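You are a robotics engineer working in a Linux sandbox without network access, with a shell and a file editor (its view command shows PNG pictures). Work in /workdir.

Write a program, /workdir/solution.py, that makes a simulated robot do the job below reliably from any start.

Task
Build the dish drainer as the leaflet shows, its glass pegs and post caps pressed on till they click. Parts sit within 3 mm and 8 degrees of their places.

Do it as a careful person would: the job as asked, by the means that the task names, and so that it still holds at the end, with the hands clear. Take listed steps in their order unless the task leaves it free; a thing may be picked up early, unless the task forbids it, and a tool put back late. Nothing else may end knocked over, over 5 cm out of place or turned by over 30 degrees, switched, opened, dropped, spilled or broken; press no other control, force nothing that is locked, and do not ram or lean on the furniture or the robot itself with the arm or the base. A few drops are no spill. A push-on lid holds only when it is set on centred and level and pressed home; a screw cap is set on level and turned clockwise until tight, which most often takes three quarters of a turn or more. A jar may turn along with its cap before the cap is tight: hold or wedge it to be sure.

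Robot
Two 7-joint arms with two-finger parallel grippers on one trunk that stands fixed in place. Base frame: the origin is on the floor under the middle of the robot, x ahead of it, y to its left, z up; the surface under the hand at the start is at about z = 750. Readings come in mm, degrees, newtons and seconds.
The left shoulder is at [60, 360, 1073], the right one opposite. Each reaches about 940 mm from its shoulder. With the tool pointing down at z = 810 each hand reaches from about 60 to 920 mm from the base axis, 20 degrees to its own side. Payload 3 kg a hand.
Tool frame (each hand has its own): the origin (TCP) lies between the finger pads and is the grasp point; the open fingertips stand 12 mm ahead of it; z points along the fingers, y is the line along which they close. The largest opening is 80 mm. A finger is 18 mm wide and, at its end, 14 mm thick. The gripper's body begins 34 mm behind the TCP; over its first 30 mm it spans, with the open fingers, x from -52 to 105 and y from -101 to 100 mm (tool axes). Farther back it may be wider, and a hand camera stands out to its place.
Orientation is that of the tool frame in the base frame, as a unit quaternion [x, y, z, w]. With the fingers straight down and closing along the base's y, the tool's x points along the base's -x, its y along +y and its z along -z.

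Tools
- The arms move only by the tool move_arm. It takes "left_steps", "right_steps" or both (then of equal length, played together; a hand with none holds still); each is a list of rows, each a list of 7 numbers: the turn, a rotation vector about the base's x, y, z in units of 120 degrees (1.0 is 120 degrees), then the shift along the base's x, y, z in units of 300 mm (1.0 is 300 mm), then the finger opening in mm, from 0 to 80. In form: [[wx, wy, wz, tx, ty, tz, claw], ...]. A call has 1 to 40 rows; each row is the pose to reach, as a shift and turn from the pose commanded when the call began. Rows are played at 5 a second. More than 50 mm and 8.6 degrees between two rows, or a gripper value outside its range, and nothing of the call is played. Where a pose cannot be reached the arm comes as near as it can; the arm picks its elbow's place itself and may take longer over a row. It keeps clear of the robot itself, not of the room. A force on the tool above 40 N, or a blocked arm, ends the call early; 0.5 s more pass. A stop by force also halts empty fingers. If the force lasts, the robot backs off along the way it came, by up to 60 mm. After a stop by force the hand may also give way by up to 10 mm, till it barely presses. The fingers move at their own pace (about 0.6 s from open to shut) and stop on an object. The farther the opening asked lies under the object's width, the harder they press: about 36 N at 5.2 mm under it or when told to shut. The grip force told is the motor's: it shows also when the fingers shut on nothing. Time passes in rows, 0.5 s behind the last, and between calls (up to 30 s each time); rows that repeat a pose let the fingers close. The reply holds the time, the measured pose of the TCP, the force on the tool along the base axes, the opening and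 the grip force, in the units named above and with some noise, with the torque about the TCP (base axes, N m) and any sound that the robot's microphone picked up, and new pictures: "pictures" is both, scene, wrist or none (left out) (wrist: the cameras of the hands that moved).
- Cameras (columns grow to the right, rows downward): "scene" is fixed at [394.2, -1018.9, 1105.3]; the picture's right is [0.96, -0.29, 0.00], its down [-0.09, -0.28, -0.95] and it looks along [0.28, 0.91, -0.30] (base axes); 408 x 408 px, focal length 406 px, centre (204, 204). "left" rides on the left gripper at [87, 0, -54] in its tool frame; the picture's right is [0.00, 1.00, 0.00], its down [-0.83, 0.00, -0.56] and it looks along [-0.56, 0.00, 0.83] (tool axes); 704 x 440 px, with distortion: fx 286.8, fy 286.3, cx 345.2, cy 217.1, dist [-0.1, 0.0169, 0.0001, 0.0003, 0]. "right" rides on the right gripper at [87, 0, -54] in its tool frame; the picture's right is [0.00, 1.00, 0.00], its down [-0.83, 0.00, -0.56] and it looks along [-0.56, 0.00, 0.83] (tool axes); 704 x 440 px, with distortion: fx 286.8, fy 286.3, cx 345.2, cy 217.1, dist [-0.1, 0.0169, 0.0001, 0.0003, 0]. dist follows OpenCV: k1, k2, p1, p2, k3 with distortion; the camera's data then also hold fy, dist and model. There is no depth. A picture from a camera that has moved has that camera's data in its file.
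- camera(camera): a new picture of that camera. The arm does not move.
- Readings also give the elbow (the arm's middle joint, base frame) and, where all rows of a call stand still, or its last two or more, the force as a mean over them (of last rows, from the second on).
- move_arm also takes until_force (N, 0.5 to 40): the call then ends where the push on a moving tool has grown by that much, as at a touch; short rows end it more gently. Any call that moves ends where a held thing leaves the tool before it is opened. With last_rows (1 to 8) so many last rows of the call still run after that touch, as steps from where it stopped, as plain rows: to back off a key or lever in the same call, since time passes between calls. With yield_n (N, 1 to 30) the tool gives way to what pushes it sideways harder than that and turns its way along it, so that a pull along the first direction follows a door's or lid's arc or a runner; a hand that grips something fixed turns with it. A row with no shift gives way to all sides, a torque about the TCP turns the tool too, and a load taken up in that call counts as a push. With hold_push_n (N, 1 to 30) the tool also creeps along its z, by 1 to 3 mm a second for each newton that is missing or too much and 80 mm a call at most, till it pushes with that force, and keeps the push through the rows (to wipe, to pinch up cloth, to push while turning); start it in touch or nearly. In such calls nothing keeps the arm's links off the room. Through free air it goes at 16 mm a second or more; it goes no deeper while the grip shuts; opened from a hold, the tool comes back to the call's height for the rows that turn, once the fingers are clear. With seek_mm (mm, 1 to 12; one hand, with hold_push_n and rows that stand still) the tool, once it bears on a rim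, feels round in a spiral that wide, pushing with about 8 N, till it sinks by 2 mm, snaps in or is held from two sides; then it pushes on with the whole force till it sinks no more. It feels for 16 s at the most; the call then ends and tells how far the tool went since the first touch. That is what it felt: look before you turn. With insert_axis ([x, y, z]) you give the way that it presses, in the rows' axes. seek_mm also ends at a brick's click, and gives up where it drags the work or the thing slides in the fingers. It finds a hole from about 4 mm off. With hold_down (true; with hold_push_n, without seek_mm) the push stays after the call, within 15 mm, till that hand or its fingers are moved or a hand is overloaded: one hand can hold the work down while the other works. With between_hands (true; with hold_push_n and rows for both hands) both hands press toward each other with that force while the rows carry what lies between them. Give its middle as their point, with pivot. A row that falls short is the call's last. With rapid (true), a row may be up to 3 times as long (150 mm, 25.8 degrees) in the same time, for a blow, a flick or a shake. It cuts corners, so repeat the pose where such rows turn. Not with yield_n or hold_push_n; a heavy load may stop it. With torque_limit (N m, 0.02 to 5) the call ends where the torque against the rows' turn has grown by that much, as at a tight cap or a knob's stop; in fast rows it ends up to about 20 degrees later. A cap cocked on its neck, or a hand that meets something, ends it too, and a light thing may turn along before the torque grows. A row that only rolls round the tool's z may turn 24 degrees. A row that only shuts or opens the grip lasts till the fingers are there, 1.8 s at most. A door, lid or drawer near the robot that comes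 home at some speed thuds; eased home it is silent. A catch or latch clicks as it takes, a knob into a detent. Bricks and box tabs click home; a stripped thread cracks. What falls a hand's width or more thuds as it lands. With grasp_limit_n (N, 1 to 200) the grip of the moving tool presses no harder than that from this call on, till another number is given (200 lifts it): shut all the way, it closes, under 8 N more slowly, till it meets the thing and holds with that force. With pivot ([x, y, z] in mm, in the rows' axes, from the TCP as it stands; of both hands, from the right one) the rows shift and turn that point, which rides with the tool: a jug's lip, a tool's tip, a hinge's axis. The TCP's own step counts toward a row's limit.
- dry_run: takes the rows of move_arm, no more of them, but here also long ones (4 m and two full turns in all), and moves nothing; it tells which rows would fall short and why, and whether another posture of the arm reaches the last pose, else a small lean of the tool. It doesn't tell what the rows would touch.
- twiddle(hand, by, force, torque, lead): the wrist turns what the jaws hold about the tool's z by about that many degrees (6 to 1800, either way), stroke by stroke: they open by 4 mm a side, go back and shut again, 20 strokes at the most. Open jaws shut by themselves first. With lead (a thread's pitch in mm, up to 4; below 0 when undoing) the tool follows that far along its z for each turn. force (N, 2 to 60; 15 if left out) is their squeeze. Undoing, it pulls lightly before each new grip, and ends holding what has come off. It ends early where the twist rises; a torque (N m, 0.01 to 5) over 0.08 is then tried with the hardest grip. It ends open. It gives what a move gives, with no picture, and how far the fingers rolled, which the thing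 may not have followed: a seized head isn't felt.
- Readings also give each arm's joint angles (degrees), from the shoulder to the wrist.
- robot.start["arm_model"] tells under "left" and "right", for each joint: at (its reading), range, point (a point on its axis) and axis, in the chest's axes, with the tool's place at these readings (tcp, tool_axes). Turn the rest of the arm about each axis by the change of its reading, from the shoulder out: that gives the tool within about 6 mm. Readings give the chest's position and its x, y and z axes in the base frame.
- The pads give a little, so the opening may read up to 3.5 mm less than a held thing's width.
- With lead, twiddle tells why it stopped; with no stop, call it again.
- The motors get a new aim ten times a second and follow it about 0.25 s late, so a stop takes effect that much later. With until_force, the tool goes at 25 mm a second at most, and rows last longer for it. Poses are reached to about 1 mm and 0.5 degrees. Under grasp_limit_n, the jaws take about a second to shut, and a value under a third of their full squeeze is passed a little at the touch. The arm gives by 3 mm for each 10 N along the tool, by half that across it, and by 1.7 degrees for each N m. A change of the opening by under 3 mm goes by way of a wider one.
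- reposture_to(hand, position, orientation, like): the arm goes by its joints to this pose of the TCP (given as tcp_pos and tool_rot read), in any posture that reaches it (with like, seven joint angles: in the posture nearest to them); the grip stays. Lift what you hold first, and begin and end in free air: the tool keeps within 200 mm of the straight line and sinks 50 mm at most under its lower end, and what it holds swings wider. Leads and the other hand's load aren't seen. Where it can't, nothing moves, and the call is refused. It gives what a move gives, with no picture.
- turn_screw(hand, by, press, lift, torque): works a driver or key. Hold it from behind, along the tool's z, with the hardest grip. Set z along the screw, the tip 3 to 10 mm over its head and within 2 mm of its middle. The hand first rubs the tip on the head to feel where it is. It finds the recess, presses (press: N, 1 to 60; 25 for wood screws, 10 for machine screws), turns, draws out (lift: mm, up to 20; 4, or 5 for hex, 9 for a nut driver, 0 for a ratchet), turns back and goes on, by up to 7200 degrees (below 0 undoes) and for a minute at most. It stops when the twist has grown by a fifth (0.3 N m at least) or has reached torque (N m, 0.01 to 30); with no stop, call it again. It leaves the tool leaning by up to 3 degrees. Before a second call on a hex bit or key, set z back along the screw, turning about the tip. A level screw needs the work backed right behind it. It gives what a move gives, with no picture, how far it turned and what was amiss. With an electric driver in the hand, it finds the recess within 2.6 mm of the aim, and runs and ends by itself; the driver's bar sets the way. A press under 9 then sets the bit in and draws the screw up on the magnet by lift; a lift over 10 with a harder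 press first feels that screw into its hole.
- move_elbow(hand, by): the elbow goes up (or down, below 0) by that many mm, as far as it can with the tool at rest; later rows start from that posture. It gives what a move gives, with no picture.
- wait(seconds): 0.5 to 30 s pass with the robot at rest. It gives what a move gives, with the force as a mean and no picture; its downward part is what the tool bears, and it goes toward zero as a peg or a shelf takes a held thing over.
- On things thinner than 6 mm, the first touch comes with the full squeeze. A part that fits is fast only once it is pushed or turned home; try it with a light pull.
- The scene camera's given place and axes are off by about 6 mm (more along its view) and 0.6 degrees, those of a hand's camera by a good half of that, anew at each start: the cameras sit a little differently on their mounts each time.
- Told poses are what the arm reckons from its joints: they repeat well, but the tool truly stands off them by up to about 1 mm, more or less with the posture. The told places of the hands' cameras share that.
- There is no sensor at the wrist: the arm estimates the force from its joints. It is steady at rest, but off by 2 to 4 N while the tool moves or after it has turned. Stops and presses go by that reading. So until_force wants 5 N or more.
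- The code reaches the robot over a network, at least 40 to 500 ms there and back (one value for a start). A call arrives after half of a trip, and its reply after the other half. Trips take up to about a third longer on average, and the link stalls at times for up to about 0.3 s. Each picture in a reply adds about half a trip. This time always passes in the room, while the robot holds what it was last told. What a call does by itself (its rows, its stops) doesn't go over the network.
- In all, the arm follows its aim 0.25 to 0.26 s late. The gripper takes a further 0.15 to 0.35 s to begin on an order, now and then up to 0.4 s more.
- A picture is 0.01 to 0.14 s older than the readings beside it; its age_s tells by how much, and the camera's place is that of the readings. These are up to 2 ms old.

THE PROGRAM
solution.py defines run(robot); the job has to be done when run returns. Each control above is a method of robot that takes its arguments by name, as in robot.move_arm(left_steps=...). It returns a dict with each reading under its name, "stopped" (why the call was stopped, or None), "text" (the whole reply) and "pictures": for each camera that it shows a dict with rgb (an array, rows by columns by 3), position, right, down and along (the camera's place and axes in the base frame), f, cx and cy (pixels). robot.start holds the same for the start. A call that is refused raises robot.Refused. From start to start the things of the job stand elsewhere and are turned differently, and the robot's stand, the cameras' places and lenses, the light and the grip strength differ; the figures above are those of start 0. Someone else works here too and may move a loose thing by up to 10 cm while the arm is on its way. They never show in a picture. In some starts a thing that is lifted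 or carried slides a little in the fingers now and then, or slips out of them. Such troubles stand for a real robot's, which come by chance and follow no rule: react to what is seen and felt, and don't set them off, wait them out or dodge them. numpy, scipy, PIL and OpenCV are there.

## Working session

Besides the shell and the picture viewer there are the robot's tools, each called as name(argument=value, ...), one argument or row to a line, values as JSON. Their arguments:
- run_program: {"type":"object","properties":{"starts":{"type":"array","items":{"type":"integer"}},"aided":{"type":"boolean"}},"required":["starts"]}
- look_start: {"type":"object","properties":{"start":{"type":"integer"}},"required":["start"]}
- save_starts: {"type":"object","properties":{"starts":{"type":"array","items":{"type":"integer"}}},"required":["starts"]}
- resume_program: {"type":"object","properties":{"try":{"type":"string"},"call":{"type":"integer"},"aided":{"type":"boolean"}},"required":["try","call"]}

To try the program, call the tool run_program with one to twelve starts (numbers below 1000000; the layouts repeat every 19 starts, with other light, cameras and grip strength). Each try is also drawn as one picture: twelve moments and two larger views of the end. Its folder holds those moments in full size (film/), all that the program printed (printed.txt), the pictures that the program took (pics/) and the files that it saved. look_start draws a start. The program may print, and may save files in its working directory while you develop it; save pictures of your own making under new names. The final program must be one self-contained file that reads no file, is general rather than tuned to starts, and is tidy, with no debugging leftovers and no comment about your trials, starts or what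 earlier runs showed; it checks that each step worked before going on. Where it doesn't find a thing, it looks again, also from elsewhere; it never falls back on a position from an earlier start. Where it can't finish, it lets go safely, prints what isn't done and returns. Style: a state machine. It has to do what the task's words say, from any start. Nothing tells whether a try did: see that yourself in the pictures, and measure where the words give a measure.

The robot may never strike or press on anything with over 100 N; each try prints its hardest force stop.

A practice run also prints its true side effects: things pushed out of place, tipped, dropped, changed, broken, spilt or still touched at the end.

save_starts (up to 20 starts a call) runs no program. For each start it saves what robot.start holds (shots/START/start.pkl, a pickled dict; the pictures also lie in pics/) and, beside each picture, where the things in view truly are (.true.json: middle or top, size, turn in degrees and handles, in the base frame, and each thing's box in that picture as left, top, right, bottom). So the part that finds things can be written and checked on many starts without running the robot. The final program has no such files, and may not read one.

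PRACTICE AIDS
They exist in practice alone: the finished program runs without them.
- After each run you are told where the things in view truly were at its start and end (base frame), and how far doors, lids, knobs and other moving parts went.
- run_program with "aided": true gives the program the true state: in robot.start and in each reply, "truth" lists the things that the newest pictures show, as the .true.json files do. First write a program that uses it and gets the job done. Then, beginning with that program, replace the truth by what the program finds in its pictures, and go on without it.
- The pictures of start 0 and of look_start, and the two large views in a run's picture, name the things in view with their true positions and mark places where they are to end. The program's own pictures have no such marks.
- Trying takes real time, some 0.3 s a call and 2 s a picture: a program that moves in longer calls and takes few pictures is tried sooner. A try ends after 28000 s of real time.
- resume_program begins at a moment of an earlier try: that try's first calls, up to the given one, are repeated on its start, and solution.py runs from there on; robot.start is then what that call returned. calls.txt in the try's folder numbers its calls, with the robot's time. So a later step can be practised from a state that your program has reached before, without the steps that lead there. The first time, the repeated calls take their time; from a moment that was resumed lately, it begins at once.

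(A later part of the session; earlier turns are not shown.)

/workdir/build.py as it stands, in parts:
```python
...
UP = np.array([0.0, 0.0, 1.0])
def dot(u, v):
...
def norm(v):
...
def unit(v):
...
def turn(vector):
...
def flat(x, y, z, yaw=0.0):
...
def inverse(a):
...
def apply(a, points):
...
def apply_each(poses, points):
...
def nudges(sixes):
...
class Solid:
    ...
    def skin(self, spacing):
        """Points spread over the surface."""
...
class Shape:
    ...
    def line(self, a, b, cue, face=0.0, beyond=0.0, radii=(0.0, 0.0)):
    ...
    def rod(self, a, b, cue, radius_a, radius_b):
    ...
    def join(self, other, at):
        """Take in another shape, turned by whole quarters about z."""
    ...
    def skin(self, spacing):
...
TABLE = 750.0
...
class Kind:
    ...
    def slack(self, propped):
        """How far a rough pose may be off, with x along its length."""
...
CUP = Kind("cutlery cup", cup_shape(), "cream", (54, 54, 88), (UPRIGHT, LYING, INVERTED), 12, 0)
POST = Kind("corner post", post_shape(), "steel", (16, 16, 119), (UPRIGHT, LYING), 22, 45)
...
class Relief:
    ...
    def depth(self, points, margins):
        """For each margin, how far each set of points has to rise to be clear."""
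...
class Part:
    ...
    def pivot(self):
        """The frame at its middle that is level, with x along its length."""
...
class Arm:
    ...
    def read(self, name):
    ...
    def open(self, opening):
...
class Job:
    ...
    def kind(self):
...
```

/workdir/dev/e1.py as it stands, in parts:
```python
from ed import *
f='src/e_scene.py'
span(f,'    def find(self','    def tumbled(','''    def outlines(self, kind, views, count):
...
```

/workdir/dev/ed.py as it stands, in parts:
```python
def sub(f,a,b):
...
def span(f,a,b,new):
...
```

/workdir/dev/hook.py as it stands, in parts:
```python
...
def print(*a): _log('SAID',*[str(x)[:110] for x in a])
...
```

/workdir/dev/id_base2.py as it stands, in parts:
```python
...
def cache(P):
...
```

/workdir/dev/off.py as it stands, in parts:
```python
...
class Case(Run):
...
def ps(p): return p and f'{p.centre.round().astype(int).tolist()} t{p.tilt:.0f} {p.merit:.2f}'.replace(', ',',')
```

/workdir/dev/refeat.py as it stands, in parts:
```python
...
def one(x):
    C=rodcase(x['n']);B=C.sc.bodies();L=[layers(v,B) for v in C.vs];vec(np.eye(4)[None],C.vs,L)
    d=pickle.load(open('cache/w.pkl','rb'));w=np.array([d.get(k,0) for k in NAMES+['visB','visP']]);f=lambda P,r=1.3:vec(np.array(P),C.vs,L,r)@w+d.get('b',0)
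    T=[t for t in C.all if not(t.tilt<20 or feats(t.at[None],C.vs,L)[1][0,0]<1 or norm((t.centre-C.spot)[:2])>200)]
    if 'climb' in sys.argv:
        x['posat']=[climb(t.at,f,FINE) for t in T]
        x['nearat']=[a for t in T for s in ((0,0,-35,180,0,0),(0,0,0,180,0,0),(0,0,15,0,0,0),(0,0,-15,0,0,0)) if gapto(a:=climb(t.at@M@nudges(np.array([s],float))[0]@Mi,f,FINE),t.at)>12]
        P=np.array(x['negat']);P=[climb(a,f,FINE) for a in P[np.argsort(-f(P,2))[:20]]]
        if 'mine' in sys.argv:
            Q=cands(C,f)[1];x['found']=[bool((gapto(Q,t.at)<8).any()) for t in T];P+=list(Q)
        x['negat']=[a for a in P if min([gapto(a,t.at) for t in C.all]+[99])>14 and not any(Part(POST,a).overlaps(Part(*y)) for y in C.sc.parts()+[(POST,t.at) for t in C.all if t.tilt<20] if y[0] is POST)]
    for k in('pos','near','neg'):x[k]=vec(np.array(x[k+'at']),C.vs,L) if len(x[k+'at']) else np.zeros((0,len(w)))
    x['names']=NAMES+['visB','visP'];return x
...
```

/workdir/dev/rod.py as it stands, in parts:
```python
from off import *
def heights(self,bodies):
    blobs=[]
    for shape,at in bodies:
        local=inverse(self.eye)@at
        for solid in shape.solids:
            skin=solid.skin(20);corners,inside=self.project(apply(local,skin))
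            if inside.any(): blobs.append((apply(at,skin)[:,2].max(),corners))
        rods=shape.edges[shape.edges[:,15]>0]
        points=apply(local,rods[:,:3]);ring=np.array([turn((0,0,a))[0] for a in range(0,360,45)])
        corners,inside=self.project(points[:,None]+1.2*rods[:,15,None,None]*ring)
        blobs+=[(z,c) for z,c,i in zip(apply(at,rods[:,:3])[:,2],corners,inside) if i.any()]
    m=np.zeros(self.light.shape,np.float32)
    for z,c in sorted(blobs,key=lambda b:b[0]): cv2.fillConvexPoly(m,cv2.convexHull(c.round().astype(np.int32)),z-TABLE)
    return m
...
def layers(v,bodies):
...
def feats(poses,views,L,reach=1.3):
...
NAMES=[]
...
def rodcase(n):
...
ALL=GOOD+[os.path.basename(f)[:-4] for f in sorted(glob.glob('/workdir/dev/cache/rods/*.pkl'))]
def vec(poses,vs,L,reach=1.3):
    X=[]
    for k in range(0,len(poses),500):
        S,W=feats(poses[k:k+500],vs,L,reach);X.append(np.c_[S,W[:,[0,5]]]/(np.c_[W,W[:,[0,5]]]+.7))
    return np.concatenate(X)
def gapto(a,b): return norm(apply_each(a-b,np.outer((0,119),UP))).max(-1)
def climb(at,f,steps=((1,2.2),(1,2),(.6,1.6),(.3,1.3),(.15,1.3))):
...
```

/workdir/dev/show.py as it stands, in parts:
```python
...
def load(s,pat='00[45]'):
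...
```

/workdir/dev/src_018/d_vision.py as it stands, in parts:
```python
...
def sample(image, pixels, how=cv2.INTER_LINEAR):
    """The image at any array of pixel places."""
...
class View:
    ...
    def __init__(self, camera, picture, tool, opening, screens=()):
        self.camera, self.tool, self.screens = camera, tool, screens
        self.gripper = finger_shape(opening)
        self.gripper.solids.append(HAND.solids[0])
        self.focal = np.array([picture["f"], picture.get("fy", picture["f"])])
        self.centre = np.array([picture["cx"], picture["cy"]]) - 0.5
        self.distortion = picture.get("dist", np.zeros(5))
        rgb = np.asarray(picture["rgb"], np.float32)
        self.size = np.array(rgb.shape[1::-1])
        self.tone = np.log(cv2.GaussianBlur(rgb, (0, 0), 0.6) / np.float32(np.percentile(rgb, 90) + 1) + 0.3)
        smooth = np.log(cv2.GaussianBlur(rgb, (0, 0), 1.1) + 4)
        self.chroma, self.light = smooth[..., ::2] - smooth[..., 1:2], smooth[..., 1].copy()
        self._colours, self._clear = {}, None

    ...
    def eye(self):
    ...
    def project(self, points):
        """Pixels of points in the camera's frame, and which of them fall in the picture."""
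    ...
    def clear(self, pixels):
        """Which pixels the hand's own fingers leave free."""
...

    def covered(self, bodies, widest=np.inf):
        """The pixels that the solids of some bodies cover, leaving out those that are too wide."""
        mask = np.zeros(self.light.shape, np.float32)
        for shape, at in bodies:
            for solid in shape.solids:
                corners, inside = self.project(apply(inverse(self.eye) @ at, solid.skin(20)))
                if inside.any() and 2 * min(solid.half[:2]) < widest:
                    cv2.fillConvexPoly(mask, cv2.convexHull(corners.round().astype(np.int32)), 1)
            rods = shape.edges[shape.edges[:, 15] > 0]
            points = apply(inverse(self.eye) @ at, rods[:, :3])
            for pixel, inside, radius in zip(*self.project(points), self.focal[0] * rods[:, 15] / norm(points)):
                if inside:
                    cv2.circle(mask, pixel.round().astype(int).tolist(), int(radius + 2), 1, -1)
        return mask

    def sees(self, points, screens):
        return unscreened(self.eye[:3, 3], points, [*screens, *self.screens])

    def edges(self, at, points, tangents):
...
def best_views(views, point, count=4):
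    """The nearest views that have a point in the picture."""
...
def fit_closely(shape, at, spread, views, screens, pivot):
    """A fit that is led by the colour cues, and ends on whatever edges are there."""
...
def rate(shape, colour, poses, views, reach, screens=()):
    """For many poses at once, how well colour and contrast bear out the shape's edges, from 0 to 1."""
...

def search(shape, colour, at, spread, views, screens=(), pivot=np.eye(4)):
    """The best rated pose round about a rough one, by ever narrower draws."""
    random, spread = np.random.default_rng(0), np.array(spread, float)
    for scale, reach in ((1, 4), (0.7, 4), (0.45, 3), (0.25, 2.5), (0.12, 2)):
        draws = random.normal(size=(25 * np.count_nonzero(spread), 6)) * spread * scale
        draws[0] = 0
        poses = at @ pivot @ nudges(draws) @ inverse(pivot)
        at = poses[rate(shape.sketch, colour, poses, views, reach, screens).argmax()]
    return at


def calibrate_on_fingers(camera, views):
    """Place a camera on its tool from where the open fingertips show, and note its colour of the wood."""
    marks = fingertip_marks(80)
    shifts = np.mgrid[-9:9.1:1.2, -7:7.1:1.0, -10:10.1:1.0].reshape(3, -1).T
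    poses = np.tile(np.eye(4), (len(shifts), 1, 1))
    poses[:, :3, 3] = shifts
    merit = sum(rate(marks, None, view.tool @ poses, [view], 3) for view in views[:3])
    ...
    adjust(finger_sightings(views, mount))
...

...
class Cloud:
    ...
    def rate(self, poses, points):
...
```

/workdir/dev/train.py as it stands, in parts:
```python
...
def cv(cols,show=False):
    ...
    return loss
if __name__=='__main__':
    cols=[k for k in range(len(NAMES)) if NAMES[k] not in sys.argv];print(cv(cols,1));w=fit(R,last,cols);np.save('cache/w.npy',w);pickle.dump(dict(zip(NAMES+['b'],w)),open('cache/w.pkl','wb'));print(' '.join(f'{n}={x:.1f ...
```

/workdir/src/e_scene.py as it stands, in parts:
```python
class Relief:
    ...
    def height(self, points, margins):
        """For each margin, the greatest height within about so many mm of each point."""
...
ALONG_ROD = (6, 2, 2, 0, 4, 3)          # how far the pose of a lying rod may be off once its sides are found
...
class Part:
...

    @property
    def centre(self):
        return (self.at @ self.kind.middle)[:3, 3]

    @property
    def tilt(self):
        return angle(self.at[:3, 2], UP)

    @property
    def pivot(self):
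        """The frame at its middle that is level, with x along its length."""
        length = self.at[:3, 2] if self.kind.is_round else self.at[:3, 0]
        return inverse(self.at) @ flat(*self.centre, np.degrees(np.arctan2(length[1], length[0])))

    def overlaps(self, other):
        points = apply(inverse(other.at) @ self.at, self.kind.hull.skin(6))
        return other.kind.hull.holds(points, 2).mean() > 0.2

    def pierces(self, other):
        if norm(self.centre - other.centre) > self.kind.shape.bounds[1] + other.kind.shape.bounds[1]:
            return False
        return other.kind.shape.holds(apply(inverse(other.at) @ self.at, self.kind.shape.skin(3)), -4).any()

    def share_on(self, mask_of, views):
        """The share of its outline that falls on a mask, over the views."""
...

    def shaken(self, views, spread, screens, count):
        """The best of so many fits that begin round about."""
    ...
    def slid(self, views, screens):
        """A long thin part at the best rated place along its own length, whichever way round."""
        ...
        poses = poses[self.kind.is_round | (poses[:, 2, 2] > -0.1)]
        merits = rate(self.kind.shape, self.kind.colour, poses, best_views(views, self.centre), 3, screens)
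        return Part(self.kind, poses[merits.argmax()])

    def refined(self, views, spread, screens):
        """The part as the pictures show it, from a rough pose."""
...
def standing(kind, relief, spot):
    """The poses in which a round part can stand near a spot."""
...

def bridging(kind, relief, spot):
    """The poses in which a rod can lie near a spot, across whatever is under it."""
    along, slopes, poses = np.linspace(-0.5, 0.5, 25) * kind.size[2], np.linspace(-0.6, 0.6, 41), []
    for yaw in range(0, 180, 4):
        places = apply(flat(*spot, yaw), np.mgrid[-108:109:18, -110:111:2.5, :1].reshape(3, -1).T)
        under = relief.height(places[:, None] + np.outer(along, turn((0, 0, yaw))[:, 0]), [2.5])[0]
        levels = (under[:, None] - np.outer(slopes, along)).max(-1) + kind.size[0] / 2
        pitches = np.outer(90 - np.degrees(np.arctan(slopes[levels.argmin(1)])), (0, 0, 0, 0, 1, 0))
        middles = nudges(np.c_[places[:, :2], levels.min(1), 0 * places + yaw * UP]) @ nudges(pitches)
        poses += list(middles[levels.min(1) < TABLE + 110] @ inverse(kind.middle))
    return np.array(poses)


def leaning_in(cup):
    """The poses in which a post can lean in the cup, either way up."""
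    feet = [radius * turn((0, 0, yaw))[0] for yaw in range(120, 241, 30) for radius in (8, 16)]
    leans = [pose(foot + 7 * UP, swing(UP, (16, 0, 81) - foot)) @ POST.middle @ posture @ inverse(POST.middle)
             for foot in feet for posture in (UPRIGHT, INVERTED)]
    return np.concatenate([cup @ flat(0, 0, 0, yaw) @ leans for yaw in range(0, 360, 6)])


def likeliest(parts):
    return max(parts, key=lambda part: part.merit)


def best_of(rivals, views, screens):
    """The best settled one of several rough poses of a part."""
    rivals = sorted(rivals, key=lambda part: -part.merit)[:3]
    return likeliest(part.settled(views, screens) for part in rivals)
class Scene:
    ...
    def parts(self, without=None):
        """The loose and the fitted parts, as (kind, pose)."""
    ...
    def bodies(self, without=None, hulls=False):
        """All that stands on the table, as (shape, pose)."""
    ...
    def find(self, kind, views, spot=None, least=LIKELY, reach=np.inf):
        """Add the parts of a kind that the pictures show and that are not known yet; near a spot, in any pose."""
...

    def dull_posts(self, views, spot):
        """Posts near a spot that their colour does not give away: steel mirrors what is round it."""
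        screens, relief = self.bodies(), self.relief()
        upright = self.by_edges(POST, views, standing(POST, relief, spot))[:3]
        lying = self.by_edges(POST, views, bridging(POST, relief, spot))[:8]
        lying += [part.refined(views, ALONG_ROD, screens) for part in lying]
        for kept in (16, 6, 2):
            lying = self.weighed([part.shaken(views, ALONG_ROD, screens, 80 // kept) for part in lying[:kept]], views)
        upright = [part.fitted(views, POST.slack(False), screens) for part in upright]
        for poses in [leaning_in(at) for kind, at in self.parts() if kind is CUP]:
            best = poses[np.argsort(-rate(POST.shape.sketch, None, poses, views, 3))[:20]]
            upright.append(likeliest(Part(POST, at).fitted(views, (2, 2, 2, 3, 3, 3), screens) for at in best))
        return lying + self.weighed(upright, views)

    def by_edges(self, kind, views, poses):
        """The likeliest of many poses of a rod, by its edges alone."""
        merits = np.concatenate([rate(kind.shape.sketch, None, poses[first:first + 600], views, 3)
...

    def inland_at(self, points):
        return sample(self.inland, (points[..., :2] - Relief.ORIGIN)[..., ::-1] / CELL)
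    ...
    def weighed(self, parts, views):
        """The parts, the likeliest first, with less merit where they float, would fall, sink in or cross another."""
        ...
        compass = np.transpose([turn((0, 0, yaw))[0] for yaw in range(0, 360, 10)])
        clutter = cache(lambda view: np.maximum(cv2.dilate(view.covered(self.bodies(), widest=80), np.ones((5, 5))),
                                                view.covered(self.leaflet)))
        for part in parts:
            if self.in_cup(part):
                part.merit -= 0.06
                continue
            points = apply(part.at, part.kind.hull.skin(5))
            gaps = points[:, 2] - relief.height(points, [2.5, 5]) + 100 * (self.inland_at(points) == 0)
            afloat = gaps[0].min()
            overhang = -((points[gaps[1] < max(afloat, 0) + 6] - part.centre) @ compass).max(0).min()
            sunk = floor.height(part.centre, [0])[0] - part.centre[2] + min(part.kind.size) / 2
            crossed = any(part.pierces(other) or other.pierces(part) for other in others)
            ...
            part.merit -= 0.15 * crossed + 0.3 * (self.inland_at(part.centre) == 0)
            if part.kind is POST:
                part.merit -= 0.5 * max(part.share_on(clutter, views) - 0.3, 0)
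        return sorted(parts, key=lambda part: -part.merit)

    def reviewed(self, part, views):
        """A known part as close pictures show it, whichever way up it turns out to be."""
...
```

```bash
cd /workdir/dev && export OMP_NUM_THREADS=1 && cat > t.py <<'E'
from rod import *
r=pickle.load(open('cache/mined0.pkl','rb'))
for x in r:
    n=x['n'];c=pickle.load(open(f'cache/{"cases" if n[-1].isdigit() else "rods"}/{n}.pkl','rb'));T=c.get('all',[c['true']] if c['kind']=='corner post' else [])
    keep=[k for k,a in enumerate(x['negat']) if abs(a[2,2])<.88 and min([gapto(a,t) for t in T]+[99])>30]
    x['negat']=[x['negat'][k] for k in keep];x['neg']=x['neg'][keep]
pickle.dump(r,open('cache/mined0.pkl','wb'))
E
python t.py; cat > t.py <<'E'
from train import *
from multiprocessing import Pool
cols=list(range(len(NAMES)));print(cv(cols))
with Pool(2) as p:
  while len(cols)>8:
    L=p.map(cv,[[c for c in cols if c!=k] for k in cols]);o=np.argsort(L)[:2 if len(cols)>21 else 1];ks=[cols[i] for i in o];cols=[c for c in cols if c not in ks];print(len(cols),[NAMES[k] for k in ks],round(min(L),1),end='; ',flush=True)
print([NAMES[k] for k in cols])
E
time python t.py
```

```text
31.37043330930113
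29 ['shade', 'contT'] 30.5; 27 ['cvar', 'visP'] 29.8; 25 ['side2', 'beyF'] 29.2; 23 ['sidemin2', 'tip'] 28.9; 21 ['pinmin', 'beyT'] 28.5; 20 ['light'] 28.3; 19 ['visB'] 28.3; 18 ['varP'] 28.4; 17 ['pin2'] 28.4; 16 ['sideK'] 28.8; 15 ['shoul'] 29.0; 14 ['side'] 29.8; 13 ['minB'] 30.8; 12 ['contF'] 32.3; 11 ['pinK'] 33.9; 10 ['pinout'] 36.0; 9 ['varOut'] 39.1; 8 ['minP'] 45.0; ['sidemin', 'pin', 'contS', 'foot', 'varB', 'ridgeB', 'chroma', 'cdiff']
real	0m13.463s
user	0m22.414s
sys	0m2.111s
```

```bash
cd /workdir/dev && export OMP_NUM_THREADS=1 && D="shade contT cvar visP side2 beyF sidemin2 tip pinmin beyT light visB varP pin2 sideK"; python train.py $D | tail -3;  python train.py $D pinK; python vr.py neg 14
```

```text
pos [-5.2 -1.1 -0.4  1.2  3.7  6.9] neg [-4.3 -3.4 -2.7 -1.9  0.6]
28.833141732337502
side=6.1 sidemin=4.8 pin=10.3 pinK=-3.4 pinout=-3.3 contF=-4.8 contS=-10.4 foot=4.7 shoul=3.6 varB=-12.8 varOut=4.5 minB=-7.9 minP=-9.1 ridgeB=2.0 chroma=-5.3 cdiff=9.6 b=-14.2
18_135_59l [1.9] 0.4 -6.3 | 16_119_88 [-1.7] -2.8 -2.7 | 18_141_102l [-0.8] -2.8 -3.9 | 18_137_133i [-0.1] -4.8 -4.2 | 18_137_146s [-1.8] -2.9 -5.2 | 18_137_162i [-2.4] -5.8 -4.7 | 18_133_125i [-0.4] -4.4 -4.4
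pos [-5.3 -1.2  0.   1.1  3.6  7.1] neg [-4.4 -3.2 -2.5 -1.9  0.4]
29.1629266324716
side=6.2 sidemin=4.8 pin=10.0 pinout=-3.1 contF=-4.9 contS=-10.2 foot=5.0 shoul=4.0 varB=-12.8 varOut=4.4 minB=-7.9 minP=-9.6 ridgeB=2.1 chroma=-5.9 cdiff=10.0 b=-14.6
```

View /workdir/view/a.png

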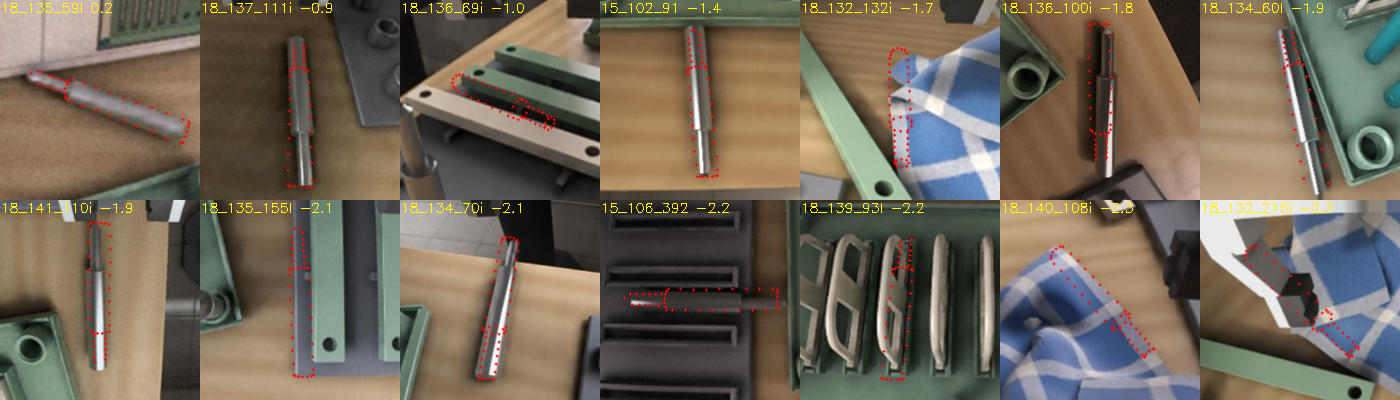

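```bash
cd /workdir/dev && export OMP_NUM_THREADS=1 && python - <<'E'
from ed import *
span('src/d_vision.py','    def covered(self','    def sees(','''    def covered(self, bodies, widest=np.inf):
        """For each pixel, the height over the table of the solid that covers it; too wide ones are left out."""
        key = widest, np.array([at for _, at in bodies]).tobytes()
        if key != self._covered[0]:
            blobs, heights = [], np.zeros(self.light.shape, np.float32)
            cross = 1.3 * np.vstack([self.eye[:3, :2].T, -self.eye[:3, :2].T])
            for shape, at in bodies:
                blobs += [apply(at, solid.skin(20)) for solid in shape.solids if 2 * min(solid.half[:2]) < widest]
                blobs += [apply(at, edge[:3]) + edge[15] * cross for edge in shape.edges[shape.edges[:, 15] > 0]]
            for points in sorted(blobs, key=lambda points: points[:, 2].max()):
                corners, inside = self.project(apply(inverse(self.eye), points))
                if inside.any():
                    hull = cv2.convexHull(corners.round().astype(np.int32))
                    cv2.fillConvexPoly(heights, hull, points[:, 2].max() - TABLE)
            self._covered = key, heights
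        return self._covered[1]

''')
sub('src/d_vision.py',"self._colours, self._clear = {}, None","self._colours, self._clear, self._covered = {}, None, (None, None)")
span('src/d_vision.py','def search(','def calibrate_on_fingers','''# A post is read in strips across it. Their places along it, and how far each gives way to an end in a slanting view:
STRIPS = np.array([(-4, 5, 14, 23, 32, 42, 52, 61, 70, 79, 90, 101, 112),
                   (-7, 7, 5, 3, 2, 0, -2, -3, -5, -7, 7, 2, -3)], np.float32)
STRETCHES = np.repeat(np.eye(4) / (1, 8, 1, 2), (1, 8, 1, 2), 0)
# What each cue counts for at the foot, along the shaft, at the shoulder and along the pin.
POST_CUES = np.zeros((10, 4))


def post_cues(view, poses, reach, screens):
    """The cues between each strip and the next for many poses of a post, and how well each such piece is in sight."""
    at = (inverse(view.eye) @ poses).astype(np.float32)
    axes, feet = at[:, None, :3, 2], at[:, None, :3, 3]
    side = np.cross(axes, unit(feet + 60 * axes))
    sine = norm(side)
    middles = feet + (STRIPS[0] + STRIPS[1] * np.sqrt(1.001 - sine ** 2) / np.maximum(sine, 0.5))[..., None] * axes
    pixels, seen = view.project(middles)
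    way = view.project(middles + unit(side))[0] - pixels
    half = [radius * way + off * unit(way) for radius in (4.4, 7.8) for off in (-reach, reach)]
    across = pixels + np.array([*(-step for step in half[::-1]), 0 * way, *half])
    heights = apply_each(poses, np.outer(STRIPS[0], UP))[..., 2] - TABLE
    seen &= (view.clear(across[1:8]) & (sample(view.covered([*screens, *view.screens]), across[1:8]) < heights + 10)).all(0)
    tone = sample(view.tone, across)
    steps, change = tone[[1, 7, 3, 5]] - tone[[0, 8, 2, 6]], norm(np.diff(tone, axis=2))
    edges = np.tanh(np.sqrt(np.maximum(dot(steps[:, :, 1:], steps[:, :, :-1]), 0)) / 0.15)
    core, flanks = tone[3:6, :, 1:].mean(0), tone[::8, :, 1:]
    hue, hues = core[..., ::2] - core[..., 1:2], flanks[..., ::2] - flanks[..., 1:2]
    cues = [edges[:2].mean(0), edges[:2].min(0), edges[2:].mean(0), np.tanh(change[1:8] / 0.25).mean(0),
            np.tanh(change[3:6].min(0) / 0.1), np.tanh(change[::8] / 0.25).mean(0),
            np.tanh((core.sum(-1) - flanks.sum(-1).max(0)) / 0.6), np.tanh(norm(hues - hue).min(0) / 0.05),
            np.tanh(norm(hue - 0.65 * (view.camera.wood + (-0.17, 0.27))) / 0.15), np.ones(core.shape[:2])]
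    return np.array(cues, np.float32), (seen[:, 1:] & seen[:, :-1]) * np.clip(2 * sine - 0.6, 0, 1)


def rate_posts(poses, views, reach, screens):
    """For many poses at once, how much a post is borne out. Steel has no colour to go by, but is even lengthwise."""
    merits = []
    for some in np.array_split(np.asarray(poses), len(poses) // 400 + 1):
        total, count = np.zeros((len(some), len(STRETCHES))), 0.7
        for view in views:
            cues, seen = post_cues(view, some, reach, screens)
            total, count = total + seen * np.einsum("cns,cs->ns", cues, POST_CUES @ STRETCHES.T), count + seen
        merits.append(np.sum(total / count, 1))
    return np.concatenate(merits)


def climb(rating, at, spread, pivot=np.eye(4)):
    """The best rated pose round about a rough one, by ever narrower draws."""
    random, spread = np.random.default_rng(0), np.array(spread, float)
    for scale, reach in ((1, 4), (0.7, 4), (0.45, 3), (0.25, 2.5), (0.12, 2)):
        draws = random.normal(size=(25 * np.count_nonzero(spread), 6)) * spread * scale
        draws[0] = 0
        poses = at @ pivot @ nudges(draws) @ inverse(pivot)
        at = poses[rating(poses, reach).argmax()]
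    return at


def search(shape, colour, at, spread, views, screens=(), pivot=np.eye(4)):
    return climb(lambda poses, reach: rate(shape.sketch, colour, poses, views, reach, screens), at, spread, pivot)


''')
span('dev/rod.py','def heights','GOOD=','''def layers(v,B): return B
CN='side sidemin inner var min varOut ridge cdiff chroma one'.split();NAMES=[c+z for c in CN for z in 'FBSP']
def vec(poses,vs,L,reach=1.3):
    X=[]
    for k in range(0,len(poses),400):
        r=[post_cues(v,poses[k:k+400],reach,L[0]) for v in vs];x=sum(c*s for c,s in r)/(sum(s for c,s in r)+.7)@STRETCHES;X.append(x.transpose(1,0,2).reshape(-1,40))
    return np.concatenate(X)
''')
span('dev/rod.py','def vec(poses,vs,L,reach=1.3):\n    X=[]\n    for k in range(0,len(poses),500)','def gapto','')
s=open('rod.py').read().replace('climb(','climb2(');open('rod.py','w').write(s)
s=open('refeat.py').read().replace('climb(','climb2(').replace("+['visB','visP']","").replace("feats(t.at[None],C.vs,L)[1][0,0]<1","vec(t.at[None],C.vs,L)[0,37]<.55");open('refeat.py','w').write(s)
E
python refeat.py; cat > t.py <<'E'
from train import *
from multiprocessing import Pool
cols=list(range(len(NAMES)));print(cv(cols))
with Pool(2) as p:
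  while len(cols)>12:
    L=p.map(cv,[[c for c in cols if c!=k] for k in cols]);o=np.argsort(L)[:2 if len(cols)>24 else 1];ks=[cols[i] for i in o];cols=[c for c in cols if c not in ks];print(len(cols),*[NAMES[k] for k in ks],round(min(L),1),end='; ',flush=True)
print([NAMES[k] for k in cols])
E
python t.py; python train.py
```

```text
46.00872301828286
38 cdiffF oneS 41.3; 36 ridgeS varOutS 35.6; 34 innerS cdiffS 33.1; 32 innerB chromaF 31.5; 30 varOutF ridgeF 29.6; 28 oneF sideF 28.4; 26 sideminP chromaP 27.6; 24 varF innerF 27.2; 23 oneB 27.0; 22 varP 27.0; 21 sideminS 27.4; 20 chromaS 27.7; 19 ridgeP 28.1; 18 sideminB 28.8; 17 sideP 29.7; 16 ridgeB 30.5; 15 minB 31.7; 14 varOutB 32.6; 13 cdiffB 34.1; 12 minS 36.4; ['sideB', 'sideS', 'sideminF', 'innerP', 'varB', 'varS', 'minF', 'minP', 'varOutP', 'cdiffP', 'chromaB', 'oneP']
15_106_456 [-0.8] -2.9 -3.1 | 18_141_102l [-0.1] -3.6 -4.5 | 18_141_56i [-1.5] -4.8 -3.8 | 17_122_135 [-0.4] -6.4 -5.0 | 18_132_132i [] -0.1 -9.0 | 18_137_111i [9.4] 0.0 -1.6 | 18_137_133i [-1.7] -2.5 -0.8 | 18_137_146s [-1.6] -6.9 -4.7 | 18_137_162i [-4.7] -5.1 -3.1 | 18_137_164l [-4.4] -8.9 -5.8 | 18_133_136s [2.8] 0.2 -6.1 | 18_138_96i [-1.2] -5.2 -5.7 | 18_134_70i [5.9] -0.1 -3.5
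pos [-10.3  -1.7  -0.7   1.1   3.5   7.5] neg [-4.7 -3.4 -2.  -1.4  0.2]
46.00872301828286
sideF=-0.2 sideB=6.7 sideS=-6.7 sideP=-2.7 sideminF=-3.1 sideminB=6.0 sideminS=-4.1 sideminP=1.2 innerF=-3.6 innerB=0.4 innerS=-3.1 innerP=7.6 varF=-1.5 varB=-11.0 varS=6.9 varP=-2.8 minF=5.5 minB=-5.3 minS=-4.0 minP=-6.9 varOutF=-0.5 varOutB=2.6 varOutS=0.8 varOutP=5.9 ridgeF=0.5 ridgeB=1.8 ridgeS=0.7 ridgeP=-1.0 cdiffF=2.3 cdiffB=2.8 cdiffS=0.4 cdiffP=7.8 chromaF=-1.8 chromaB=-2.4 chromaS=-2.2 chromaP=-1.0 oneF=-0.3 oneB=-0.3 oneS=-0.4 oneP=-4.1 b=-12.3
```

```bash
cd /workdir/dev && export OMP_NUM_THREADS=1 && echo "cdiffF ridgeS varOutS innerS cdiffS innerB chromaF varOutF ridgeF sideF sideminP chromaP varF innerF varP sideminS chromaS ridgeP oneF" > cache/dropcols; python train.py $(cat cache/dropcols); cat > putw.py <<'E'
import numpy as np
from ed import *
w=np.load('cache/w.npy');W=(w[:-1]*.06).reshape(10,4).round(2)
say=["edges as far apart as the shaft's","the weaker of the two","edges as far apart as the pin's","change from strip to strip","the least change along the middle","change beside it","brighter than what is beside it","another hue than what is beside it","another hue than steel","in sight at all"]
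rows=[('    ('+', '.join('%g'%(x+0) for x in r)+'),').ljust(36)+'# '+s for r,s in zip(W,say)]
span('src/d_vision.py','POST_CUES = ','def post_cues','POST_CUES = np.array([\n'+'\n'.join(rows)+'\n])\n\n\n')
span('src/d_vision.py','    return np.concatenate(merits)','\n','    return np.concatenate(merits) - %.2f'%-(w[-1]*.06+.65))
print('\n'.join(rows),w[-1]*.06+.65)
E
python putw.py
```

```text
18_135_59l [1.2] -0.2 -5.9 | 15_106_456 [-0.9] -2.7 -4.0 | 16_119_88 [-1.1] -3.3 -6.0 | 18_141_102l [-0.3] -3.0 -4.2 | 18_141_119l [-0.4] -6.7 -6.7 | 18_141_56i [-0.7] -5.2 -4.4 | 18_137_133i [-0.8] -4.2 -3.0 | 18_137_162i [-1.7] -4.3 -3.1 | 18_133_125i [-0.1] -3.8 -4.7 | 18_138_96i [-1.] -3.9 -4.7
pos [-9.2 -0.9 -0.4  1.2  3.2  7.7] neg [-4.4 -3.3 -2.4 -1.9 -0.2]
31.708680903289203
sideB=6.9 sideS=-8.1 sideP=-2.7 sideminF=-3.8 sideminB=4.7 innerP=7.3 varB=-12.5 varS=8.0 minF=5.1 minB=-6.0 minS=-5.1 minP=-7.9 varOutB=3.5 varOutP=3.9 ridgeB=1.7 cdiffB=4.5 cdiffP=7.5 chromaB=-4.8 oneB=0.7 oneS=-1.2 oneP=-4.1 b=-13.7
    (0, 0.41, -0.48, -0.16),        # edges as far apart as the shaft's
    (-0.23, 0.28, 0, 0),            # the weaker of the two
    (0, 0, 0, 0.44),                # edges as far apart as the pin's
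    (0, -0.75, 0.48, 0),            # change from strip to strip
    (0.3, -0.36, -0.3, -0.47),      # the least change along the middle
    (0, 0.21, 0, 0.23),             # change beside it
    (0, 0.1, 0, 0),                 # brighter than what is beside it
    (0, 0.27, 0, 0.45),             # another hue than what is beside it
    (0, -0.29, 0, 0),               # another hue than steel
    (0, 0.04, -0.07, -0.25),        # in sight at all -0.1714225061092962
```

```bash
cd /workdir/dev && export OMP_NUM_THREADS=1 && python - <<'E'
from ed import *
f='src/e_scene.py'
span(f,'    def share_on','    def shaken','''    @property
    def is_fallen_post(self):
        return self.kind is POST and abs(self.at[2, 2]) < 0.9

    def rating(self, shape, views, screens):
        """A function that rates poses near its own, by edges that are sought within so many pixels."""
        views = best_views(views, self.centre)
        if self.is_fallen_post:
            return lambda poses, reach: rate_posts(poses, views, 0.6 * reach, screens)
        return lambda poses, reach: rate(shape, self.kind.colour, poses, views, reach, screens)

    def searched(self, views, spread, screens):
        """The part at the best rated pose round about."""
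        at = climb(self.rating(self.kind.shape.sketch, views, screens), self.at, spread, self.pivot)
        return Part(self.kind, at, self.rating(self.kind.shape, views, screens)([at], 2)[0])

    def fitted(self, views, spread, screens):
        """The part with its edges drawn onto those of the pictures."""
        at, quality = fit_closely(self.kind.shape, self.at, spread, best_views(views, self.centre), screens, self.pivot)
        merit = self.rating(self.kind.shape, views, screens)([at], 2)[0]
        return Part(self.kind, at, merit + (quality - 0.7) / 4 if self.is_fallen_post else (merit + quality) / 2)

''')
sub(f,'''        merits = rate(self.kind.shape, self.kind.colour, poses, best_views(views, self.centre), 3, screens)
        return Part(self.kind, poses[merits.argmax()])''','''        return Part(self.kind, poses[self.rating(self.kind.shape, views, screens)(poses, 3).argmax()])''')
span(f,'def bridging','def leaning_in','''def bridging(kind, relief, spot):
    """The poses in which a rod can lie or lean near a spot, on whatever is under it."""
    along, pitches, poses = np.linspace(-0.5, 0.5, 25) * kind.size[2], np.radians(np.arange(-70, 71, 2)), []
    over = 12 + np.outer(np.cos(pitches), np.arange(-12, 13)).round().astype(int)
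    lifts = (kind.size[0] / 2 * np.cos(pitches)[:, None] - np.outer(np.sin(pitches), along)).astype(np.float32)
    grid = np.mgrid[-126:127:9, -125:126:2.5, :1].reshape(3, -1).T
    for yaw in range(0, 360, 8):
        places = apply(flat(*spot, yaw), grid)
        under = relief.height(places[:, None] + np.outer(along, turn((0, 0, yaw))[:, 0]), [2.5])[0]
        levels = (under[:, over] + lifts).max(-1)
        lowest = (levels == ndimage.minimum_filter1d(levels, 21)) & (levels < TABLE + 110) & (np.abs(pitches) < 1.2)
        place, pitch = np.nonzero(lowest & ((grid[:, :1] % 18 == 0) | (np.abs(pitches) > 0.4)))
        middles = nudges(np.c_[places[place, :2], levels[place, pitch], np.outer(0 * place + yaw, UP)])
        poses.append(middles @ nudges(np.outer(90 - np.degrees(pitches[pitch]), (0, 0, 0, 0, 1, 0))))
    return np.concatenate(poses) @ inverse(kind.middle)


def distinct(kind, poses, merits, count):
    """The best rated ones of many poses of a rod that do not share a line."""
    found = []
    while len(poses) and len(found) < count:
        found.append(Part(kind, poses[merits.argmax()], merits.max()))
        apart = norm(apply_each(inverse(found[-1].at) @ poses, np.outer((0, 80), UP))[..., :2]).max(1) > 12
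        poses, merits = poses[apart], merits[apart]
    return found


''')
span(f,'    def dull_posts','    def inland_at','''    def dull_posts(self, views, spot):
        """Posts near a spot that their colour does not give away: steel mirrors what is round it."""
        screens, relief = self.bodies(), self.relief()
        poses = bridging(POST, relief, spot)
        lying = distinct(POST, poses, rate_posts(poses, views, 2.2, screens), 20)
        lying = self.weighed([part.slid(views, screens).refined(views, ALONG_ROD, screens) for part in lying], views)
        for kept in (6, 2):
            lying = self.weighed([part.shaken(views, ALONG_ROD, screens, 60 // kept) for part in lying[:kept]], views)
        upright = []
        for poses in [standing(POST, relief, spot)] + [leaning_in(at) for kind, at in self.parts() if kind is CUP]:
            merits = np.concatenate([rate(POST.shape.sketch, None, some, views, 3) for some in batches(poses)])
            upright += [part.fitted(views, (2, 2, 2, 3, 3, 3) if part.tilt else POST.slack(False), screens)
                        for part in distinct(POST, poses, merits, 12)]
        return lying + self.weighed(upright, views)

''')
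sub(f,'''        clutter = cache(lambda view: np.maximum(cv2.dilate(view.covered(self.bodies(), widest=80), np.ones((5, 5))),
                                                view.covered(self.leaflet)))
''','')
sub(f,'''            if part.kind is POST:
                part.merit -= 0.5 * max(part.share_on(clutter, views) - 0.3, 0)
''','')
sub(f,'''                continue
            points = apply(part.at, part.kind.hull.skin(5))''','''                continue
            if part.kind is POST and not part.is_fallen_post:
                lengthwise = rate_posts([part.at], best_views(views, part.centre), 1.2, self.bodies())[0]
                part.both = part.merit, lengthwise
                part.merit = lengthwise if part.tilt > 12 else (part.merit + lengthwise) / 2
            points = apply(part.at, part.kind.hull.skin(5))''')
f='src/d_vision.py'
sub(f,'''    def covered(self, bodies, widest=np.inf):
        """For each pixel, the height over the table of the solid that covers it; too wide ones are left out."""
        key = widest, np''','''    def covered(self, bodies):
        """For each pixel, the height over the table of the body that covers it, if any."""
        key = np''')
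sub(f," if 2 * min(solid.half[:2]) < widest]","]")
sub(f,"np.array_split(np.asarray(poses), len(poses) // 400 + 1)","batches(poses)")
sub(f,"def post_cues(",'''def batches(poses):
    return np.array_split(np.asarray(poses), len(poses) // 400 + 1)


def post_cues(''')
E
cat > rcases.py <<'E'
from rod import *
from multiprocessing import Pool
def one(n):
    t0=time.time()
    if n[-1]=='i':
        C=Case(n);q=C.part(0,C.sc);p=C.sc.reviewed(q,C.vs);T=[Part(POST,a) for a in C.c['all'] if norm(Part(POST,a).centre-q.centre)<70]
        e=min([gapto(p.at,t.at) for t in T]+[99])
        return '' if e<4 and p.merit>.62 or not T and p.merit<.5 else f'{n[4:]} {"" if T else "none "}{p.merit:.2f} t{p.tilt:.0f} e{e:.0f}'
    C=Case(n);C.sc.loose=[p for p in C.sc.loose if p.kind is not POST or p.tilt<3 and 815<p.centre[2]<822];L=list(C.sc.loose)
    T=[t for a in C.c.get('all',[C.c['true']]) if (t:=Part(POST,a)) and (n[-1]=='s' or norm((t.centre-C.spot)[:2])<170)]
    C.sc.find(POST,C.vs,C.spot,*((.52,) if n[-1]=='s' else (.57,260)));new=[p for p in C.sc.loose if p not in L];o=[]
    for p in new:
        e=min([gapto(p.at,t.at) for t in T]+[99])
        if e>4 or p.merit<.65:o.append((f'{p.merit:.2f} t{p.tilt:.0f} e{e:.0f}' if e<50 else 'PH'+ps(p))+''.join(f'/{x:.2f}' for q in C.sc.tried if q.at is p.at for x in getattr(q,'both',())))
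    o+=['MISS'+ps(t) for t in T if min([gapto(p.at,t.at) for p in new]+[99])>50]
    return f'{n[4:]} {" ".join(o)} {time.time()-t0:.0f}s' if o else ''
if __name__=='__main__':
    N=[n for n in ALL if any(a in n or a=='d' and n[-1].isdigit() for a in sys.argv[1:])]
    print(len(N),' | '.join(filter(None,Pool(2).map(one,N,1))).replace('0.','.'))
E
time timeout 570 python rcases.py d l
```

```text
real	9m30.014s
user	0m2.387s
sys	0m0.074s
```

```bash
cd /workdir/dev && export OMP_NUM_THREADS=1 && pkill -f rcases; cat > t.py <<'E'
from rcases import *
import cProfile,pstats
pr=cProfile.Profile();pr.enable();print(one('018_137_164l'));pr.disable();pstats.Stats(pr).sort_stats('cumtime').print_stats(22)
E
python t.py | cut -c1-130 | grep -v '^$'
```

```text
137_164l 0.60 t39 e1 67s
         23235114 function calls (23221003 primitive calls) in 66.648 seconds
   Ordered by: cumulative time
   List reduced from 439 to 22 due to restriction <22>
   ncalls  tottime  percall  cumtime  percall filename:lineno(function)
        1    0.000    0.000   66.653   66.653 /workdir/dev/rcases.py:3(one)
        1    0.000    0.000   66.174   66.174 /workdir/build.py:1384(find)
        2    0.004    0.002   61.297   30.649 /workdir/build.py:1402(tumbled)
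        2    0.008    0.004   52.704   26.352 /workdir/build.py:1416(dull_posts)
      394    0.015    0.000   33.708    0.086 /workdir/build.py:1084(fitted)
      394    0.027    0.000   31.401    0.080 /workdir/build.py:761(fit_closely)
8725/3401    0.006    0.000   23.250    0.007 {built-in method builtins.max}
    26/21    0.000    0.000   23.248    1.107 /workdir/build.py:1178(likeliest)
       16    0.002    0.000   21.990    1.374 /workdir/build.py:1090(shaken)
      272    0.001    0.000   21.983    0.081 /workdir/build.py:1094(<genexpr>)
     1418    0.231    0.000   19.703    0.014 /workdir/build.py:841(rate_posts)
     8385    3.397    0.000   19.096    0.002 /workdir/build.py:816(post_cues)
      789    0.354    0.000   18.687    0.024 /workdir/build.py:733(adjust)
     7835    1.316    0.000   17.846    0.002 /workdir/build.py:708(equations)
     3765    0.018    0.000   13.501    0.004 /workdir/build.py:629(sees)
     3765    0.895    0.000   13.476    0.004 /workdir/build.py:659(unscreened)
       76    0.002    0.000   13.331    0.175 /workdir/build.py:1109(refined)
     3132    0.056    0.000   13.053    0.004 /workdir/build.py:695(__init__)
   181266    3.880    0.000    9.078    0.000 /workdir/build.py:116(crossing)
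    33498    1.339    0.000    8.834    0.000 /workdir/build.py:229(hides)
      167    0.005    0.000    8.042    0.048 /workdir/build.py:1079(searched)
     1390    0.005    0.000    8.010    0.006 /workdir/build.py:1076(<lambda>)
```

```bash
cd /workdir/dev && export OMP_NUM_THREADS=1 && python - <<'E'
from ed import *
f='src/e_scene.py'
sub(f,'''        for kept in (6, 2):
            lying = self.weighed([part.shaken(views, ALONG_ROD, screens, 60 // kept)''','''        for kept in (4, 2):
            lying = self.weighed([part.shaken(views, ALONG_ROD, screens, 24 // kept)''')
sub('dev/rcases.py',"""    print(len(N),' | '.join(filter(None,Pool(2).map(one,N,1))).replace('0.','.'))""","""    print(len(N))
    for x in Pool(2).imap(one,N):
        if x:print(x.replace('0.','.'),end=' | ',flush=True)""")
E
time python rcases.py i d l
```

```text
159
104_100 .57 t0 e0 20s | 106_431 PH[525,157,758] t91 .72 21s | 106_456 .87 t93 e4 6s | 119_88 .60 t76 e1 24s | 122_159 .65 t91 e2 19s | 123_105 .64 t0 e0 24s | 126_105 .93 t97 e4 15s | 127_103 MISS[614,321,817] t0 .00 17s | 131_78 MISS[614,24,823] t17 .00 36s | 132_134l PH[702,12,819] t0 .58 18s | 132_92l PH[703,12,819] t0 .60 30s | 132_98l PH[702,12,819] t0 .58 17s | 133_121l .65 t104 e4 MISS[692,-36,782] t90 .00 42s | 133_125i .73 t111 e15 | 134_147i .65 t90 e6 | 134_156l PH[493,265,817] t0 .67 19s | 134_60l .98 t92 e5 7s | 134_64i .85 t94 e7 | 134_86l PH[741,164,820] t0 .60 19s | 
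Still running in the background as job /tmp/bash_jobs.1000/8c6dcac2efd6 (pid 10706).
```

```bash
cat /tmp/bash_jobs.1000/8c6dcac2efd6/stdout | cut -c560-
```

```text
 PH[741,164,820] t0 .60 19s | 135_59l .77 t95 e10 30s | 136_100i .91 t90 e5 | 136_112l PH[587,305,817] t0 .59 17s | 136_65i .91 t87 e8 | 136_81i .81 t89 e5 | 137_111i 1.27 t90 e7 | 137_129i .77 t91 e7 | 137_133i .60 t90 e4 | 137_140i 1.13 t90 e99 | 137_162i .49 t162 e99 | 137_164l .60 t39 e1 40s | 137_51l .74 t90 e6 15s | 137_55i .99 t90 e5 | 137_62i .80 t93 e7 | 137_71l MISS[506,-8,810] t39 .00 40s | 137_93i .89 t85 e5 | 137_99i 1.10 t91 e6 | 138_100i .65 t94 e8 | 138_102i .74 t90 e8 | 138_107i .67 t88 e4 | 138_123i .48 t90 e5 | 138_68i .77 t93 e6 | 139_105l PH[597,326,817] t0 .63 18s | 140_110l MISS[546,257,809] t0 .00 17s | 140_120l .58 t0 e1 19s | 140_59l PH[647,446,817] t0 .80 0s | 140_72l PH[669,364,827] t0 .63 15s | 140_84l PH[682,277,817] t0 .72 18s | 140_96l MISS[546,257,809] t0 .00 19s | 141_102l .73 t97 e4 17s | 141_119l .60 t76 e2 31s | 141_69l PH[745,-46,754] t88 .60 34s | 
```

```bash
cd /workdir/dev && export OMP_NUM_THREADS=1 && cat > t.py <<'E'
from rod import *
from multiprocessing import Pool
def one(x):
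    C=rodcase(x['n']);B=C.sc.bodies();rel=C.sc.relief();out=dict(n=x['n'],pos=[],neg=[],up=[])
    def row(p,spread,t):
        vs=best_views(C.vs,p.centre)
        if not vs:return [0,0,0,0,99]
        at,q=fit_closely(POST.shape,p.at,spread,vs,B,p.pivot);pts=apply(at,POST.shape.skin(5))
        return [rate_posts([at],vs,1.2,B)[0],q,rate(POST.shape,'steel',[at],vs,2,B)[0],-rel.depth(pts,[0])[0],gapto(at,t.at) if t else 99]
    for a in x['posat']:
        t=min(C.all,key=lambda t:gapto(t.at,a));d=np.random.default_rng(0).normal(size=(16,6))*ALONG_ROD
        out['pos'].append(np.array([row(Part(POST,s),ALONG_ROD,t) for s in t.at@t.pivot@nudges(d)@inverse(t.pivot)]+[row(Part(POST,s),ALONG_ROD,t) for s in x['nearat']]))
    P=np.array(x['negat']);P=P[np.argsort(-rate_posts(P,C.vs,1.3,B))[:6]];out['neg']=np.array([row(Part(POST,a),ALONG_ROD,None) for a in P])
    return out
if __name__=='__main__':pickle.dump(Pool(2).map(one,pickle.load(open('cache/mined0.pkl','rb')),1),open('cache/rivals.pkl','wb'))
E
time python t.py; cat > t2.py <<'E'
import pickle,numpy as np
R=pickle.load(open('cache/rivals.pkl','rb'));P=[p for x in R for p in x['pos']]
for name,f in dict(q4=lambda r:r[:,0]+(r[:,1]-.7)/4,q2=lambda r:r[:,0]+(r[:,1]-.7)/2,mean=lambda r:(r[:,0]+r[:,1])/2,cap=lambda r:(np.minimum(r[:,0],.8)+r[:,1])/2,q=lambda r:r[:,1],old=lambda r:(r[:,1]+r[:,2])/2,all=lambda r:(r[:,0]+r[:,1]+r[:,2])/3,q23=lambda r:(r[:,0]+2*r[:,1])/3,
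  rest=lambda r:(r[:,0]+r[:,1])/2-.01*np.minimum(abs(r[:,3]),4)).items():
    e=np.array([p[f(p).argmax(),4] for p in P]);s=np.array([f(p).max() for p in P]);n=np.array([f(x['neg']).max() for x in R if not x['pos']])
    print(name,np.percentile(e,[50,75,90,95,100]).round(1),np.percentile(s,[2,5,10,25,50]).round(2),np.percentile(n,[50,75,90,97,100]).round(2))
E
python t2.py
```

```text
q4 [ 1.3  4.2  6.   6.3 16.9] [0.4  0.48 0.55 0.66 0.78] [0.21 0.29 0.36 0.4  0.49]
q2 [ 1.3  2.7  5.5  6.2 16.9] [0.38 0.46 0.56 0.67 0.8 ] [0.15 0.22 0.29 0.37 0.42]
mean [ 1.2  2.5  5.3  5.9 10.7] [0.52 0.56 0.63 0.68 0.77] [0.37 0.41 0.43 0.5  0.51]
cap [ 1.2  2.3  4.3  5.7 10.7] [0.52 0.56 0.63 0.68 0.76] [0.37 0.41 0.43 0.5  0.51]
q [  1.2   2.3   5.3   7.1 155.5] [0.63 0.65 0.68 0.73 0.79] [0.51 0.58 0.64 0.7  0.71]
old [  1.3   2.5   5.3 152.6 156.8] [0.64 0.64 0.66 0.71 0.75] [0.54 0.58 0.63 0.68 0.71]
all [  1.2   2.4   4.1   5.9 152.5] [0.55 0.58 0.63 0.7  0.76] [0.41 0.46 0.5  0.52 0.53]
q23 [  1.2   2.4   5.2   6.1 152.5] [0.58 0.59 0.63 0.71 0.78] [0.41 0.44 0.49 0.52 0.54]
rest [ 1.2  2.3  4.1  5.9 10.7] [0.51 0.55 0.61 0.66 0.75] [0.34 0.37 0.4  0.46 0.47]
real	1m37.428s
user	3m8.257s
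sys	0m1.157s
```

```bash
cd /workdir/dev && export OMP_NUM_THREADS=1 && python - <<'E'
from ed import *
f='src/e_scene.py'
sub(f,'''        merit = self.rating(self.kind.shape, views, screens)([at], 2)[0]
        return Part(self.kind, at, merit + (quality - 0.7) / 4 if self.is_fallen_post else (merit + quality) / 2)''','''        return Part(self.kind, at, (quality + self.rating(self.kind.shape, views, screens)([at], 2)[0]) / 2)''')
span('src/d_vision.py','        merits.append(np.sum(total','def climb','''        merits.append(np.sum(total / count, 1))
    return np.interp(np.concatenate(merits), (-1, 0.97, 2), (-1.17, 0.8, 1))


''')
E
cat > t.py <<'E'
from rod import *
from multiprocessing import Pool
def one(n):
    C=Case(n);sc=C.sc;sc.loose=[p for p in sc.loose if p.kind is not POST or p.tilt<3 and 815<p.centre[2]<822];B=sc.bodies();o=[]
    for k,poses in enumerate([standing(POST,sc.relief(),C.spot)]+[leaning_in(at) for kind,at in sc.parts() if kind is CUP]):
        m=np.concatenate([rate(POST.shape.sketch,None,s,C.vs,3) for s in batches(poses)])
        ps_=[p.fitted(C.vs,(2,2,2,3,3,3) if k else POST.slack(False),B) for p in distinct(POST,poses,m,8)];ps_=[p for p in ps_ if not any(p.overlaps(Part(*x)) for x in sc.parts() if x[0] is POST)]
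        p=likeliest(ps_);vs=best_views(C.vs,p.centre);r=rate_posts([p.at],vs,1.2,B)[0]
        T=min([gapto(p.at,a) for a in C.c.get('all',[C.c['true']])]+[99])<15
        if p.merit>.55 or T:o.append(f'{"cup" if k else "up"}{"T" if T else p.centre.round().astype(int).tolist()} #{ps_.index(p)} {p.merit:.2f}/{r:.2f}')
    return n[4:]+' '+' '.join(o) if o else ''
if __name__=='__main__':print(' | '.join(filter(None,Pool(2).map(one,[n for n in ALL if n[-1] not in 'is'],1))).replace('0.','.').replace(', ',','))
E
time python t.py
```

```text
102_91 cup[650,3,823] #1 .59/-.17 | 104_100 upT #0 .65/.47 | 122_135 cup[761,190,822] #0 .55/-.17 | 123_105 upT #0 .78/.45 | 127_103 upT #0 .72/.32 | 131_78 cupT #0 .58/-.16 | 134_123l cup[558,18,824] #0 .55/-.21 | 134_156l up[494,266,817] #0 .69/.62 | 136_112l up[587,306,817] #0 .79/.41 | 139_105l up[597,325,817] #0 .80/.43 cup[737,-30,821] #3 .57/-.17 | 139_81l up[546,385,817] #0 .77/.34 | 140_110l upT #0 .53/.41 | 140_120l upT #0 .65/.49 | 140_72l up[669,364,827] #0 .75/.55 | 140_84l up[681,277,817] #0 .73/.71 | 140_96l upT #0 .65/.30
real	1m9.288s
user	2m12.925s
sys	0m1.158s
```

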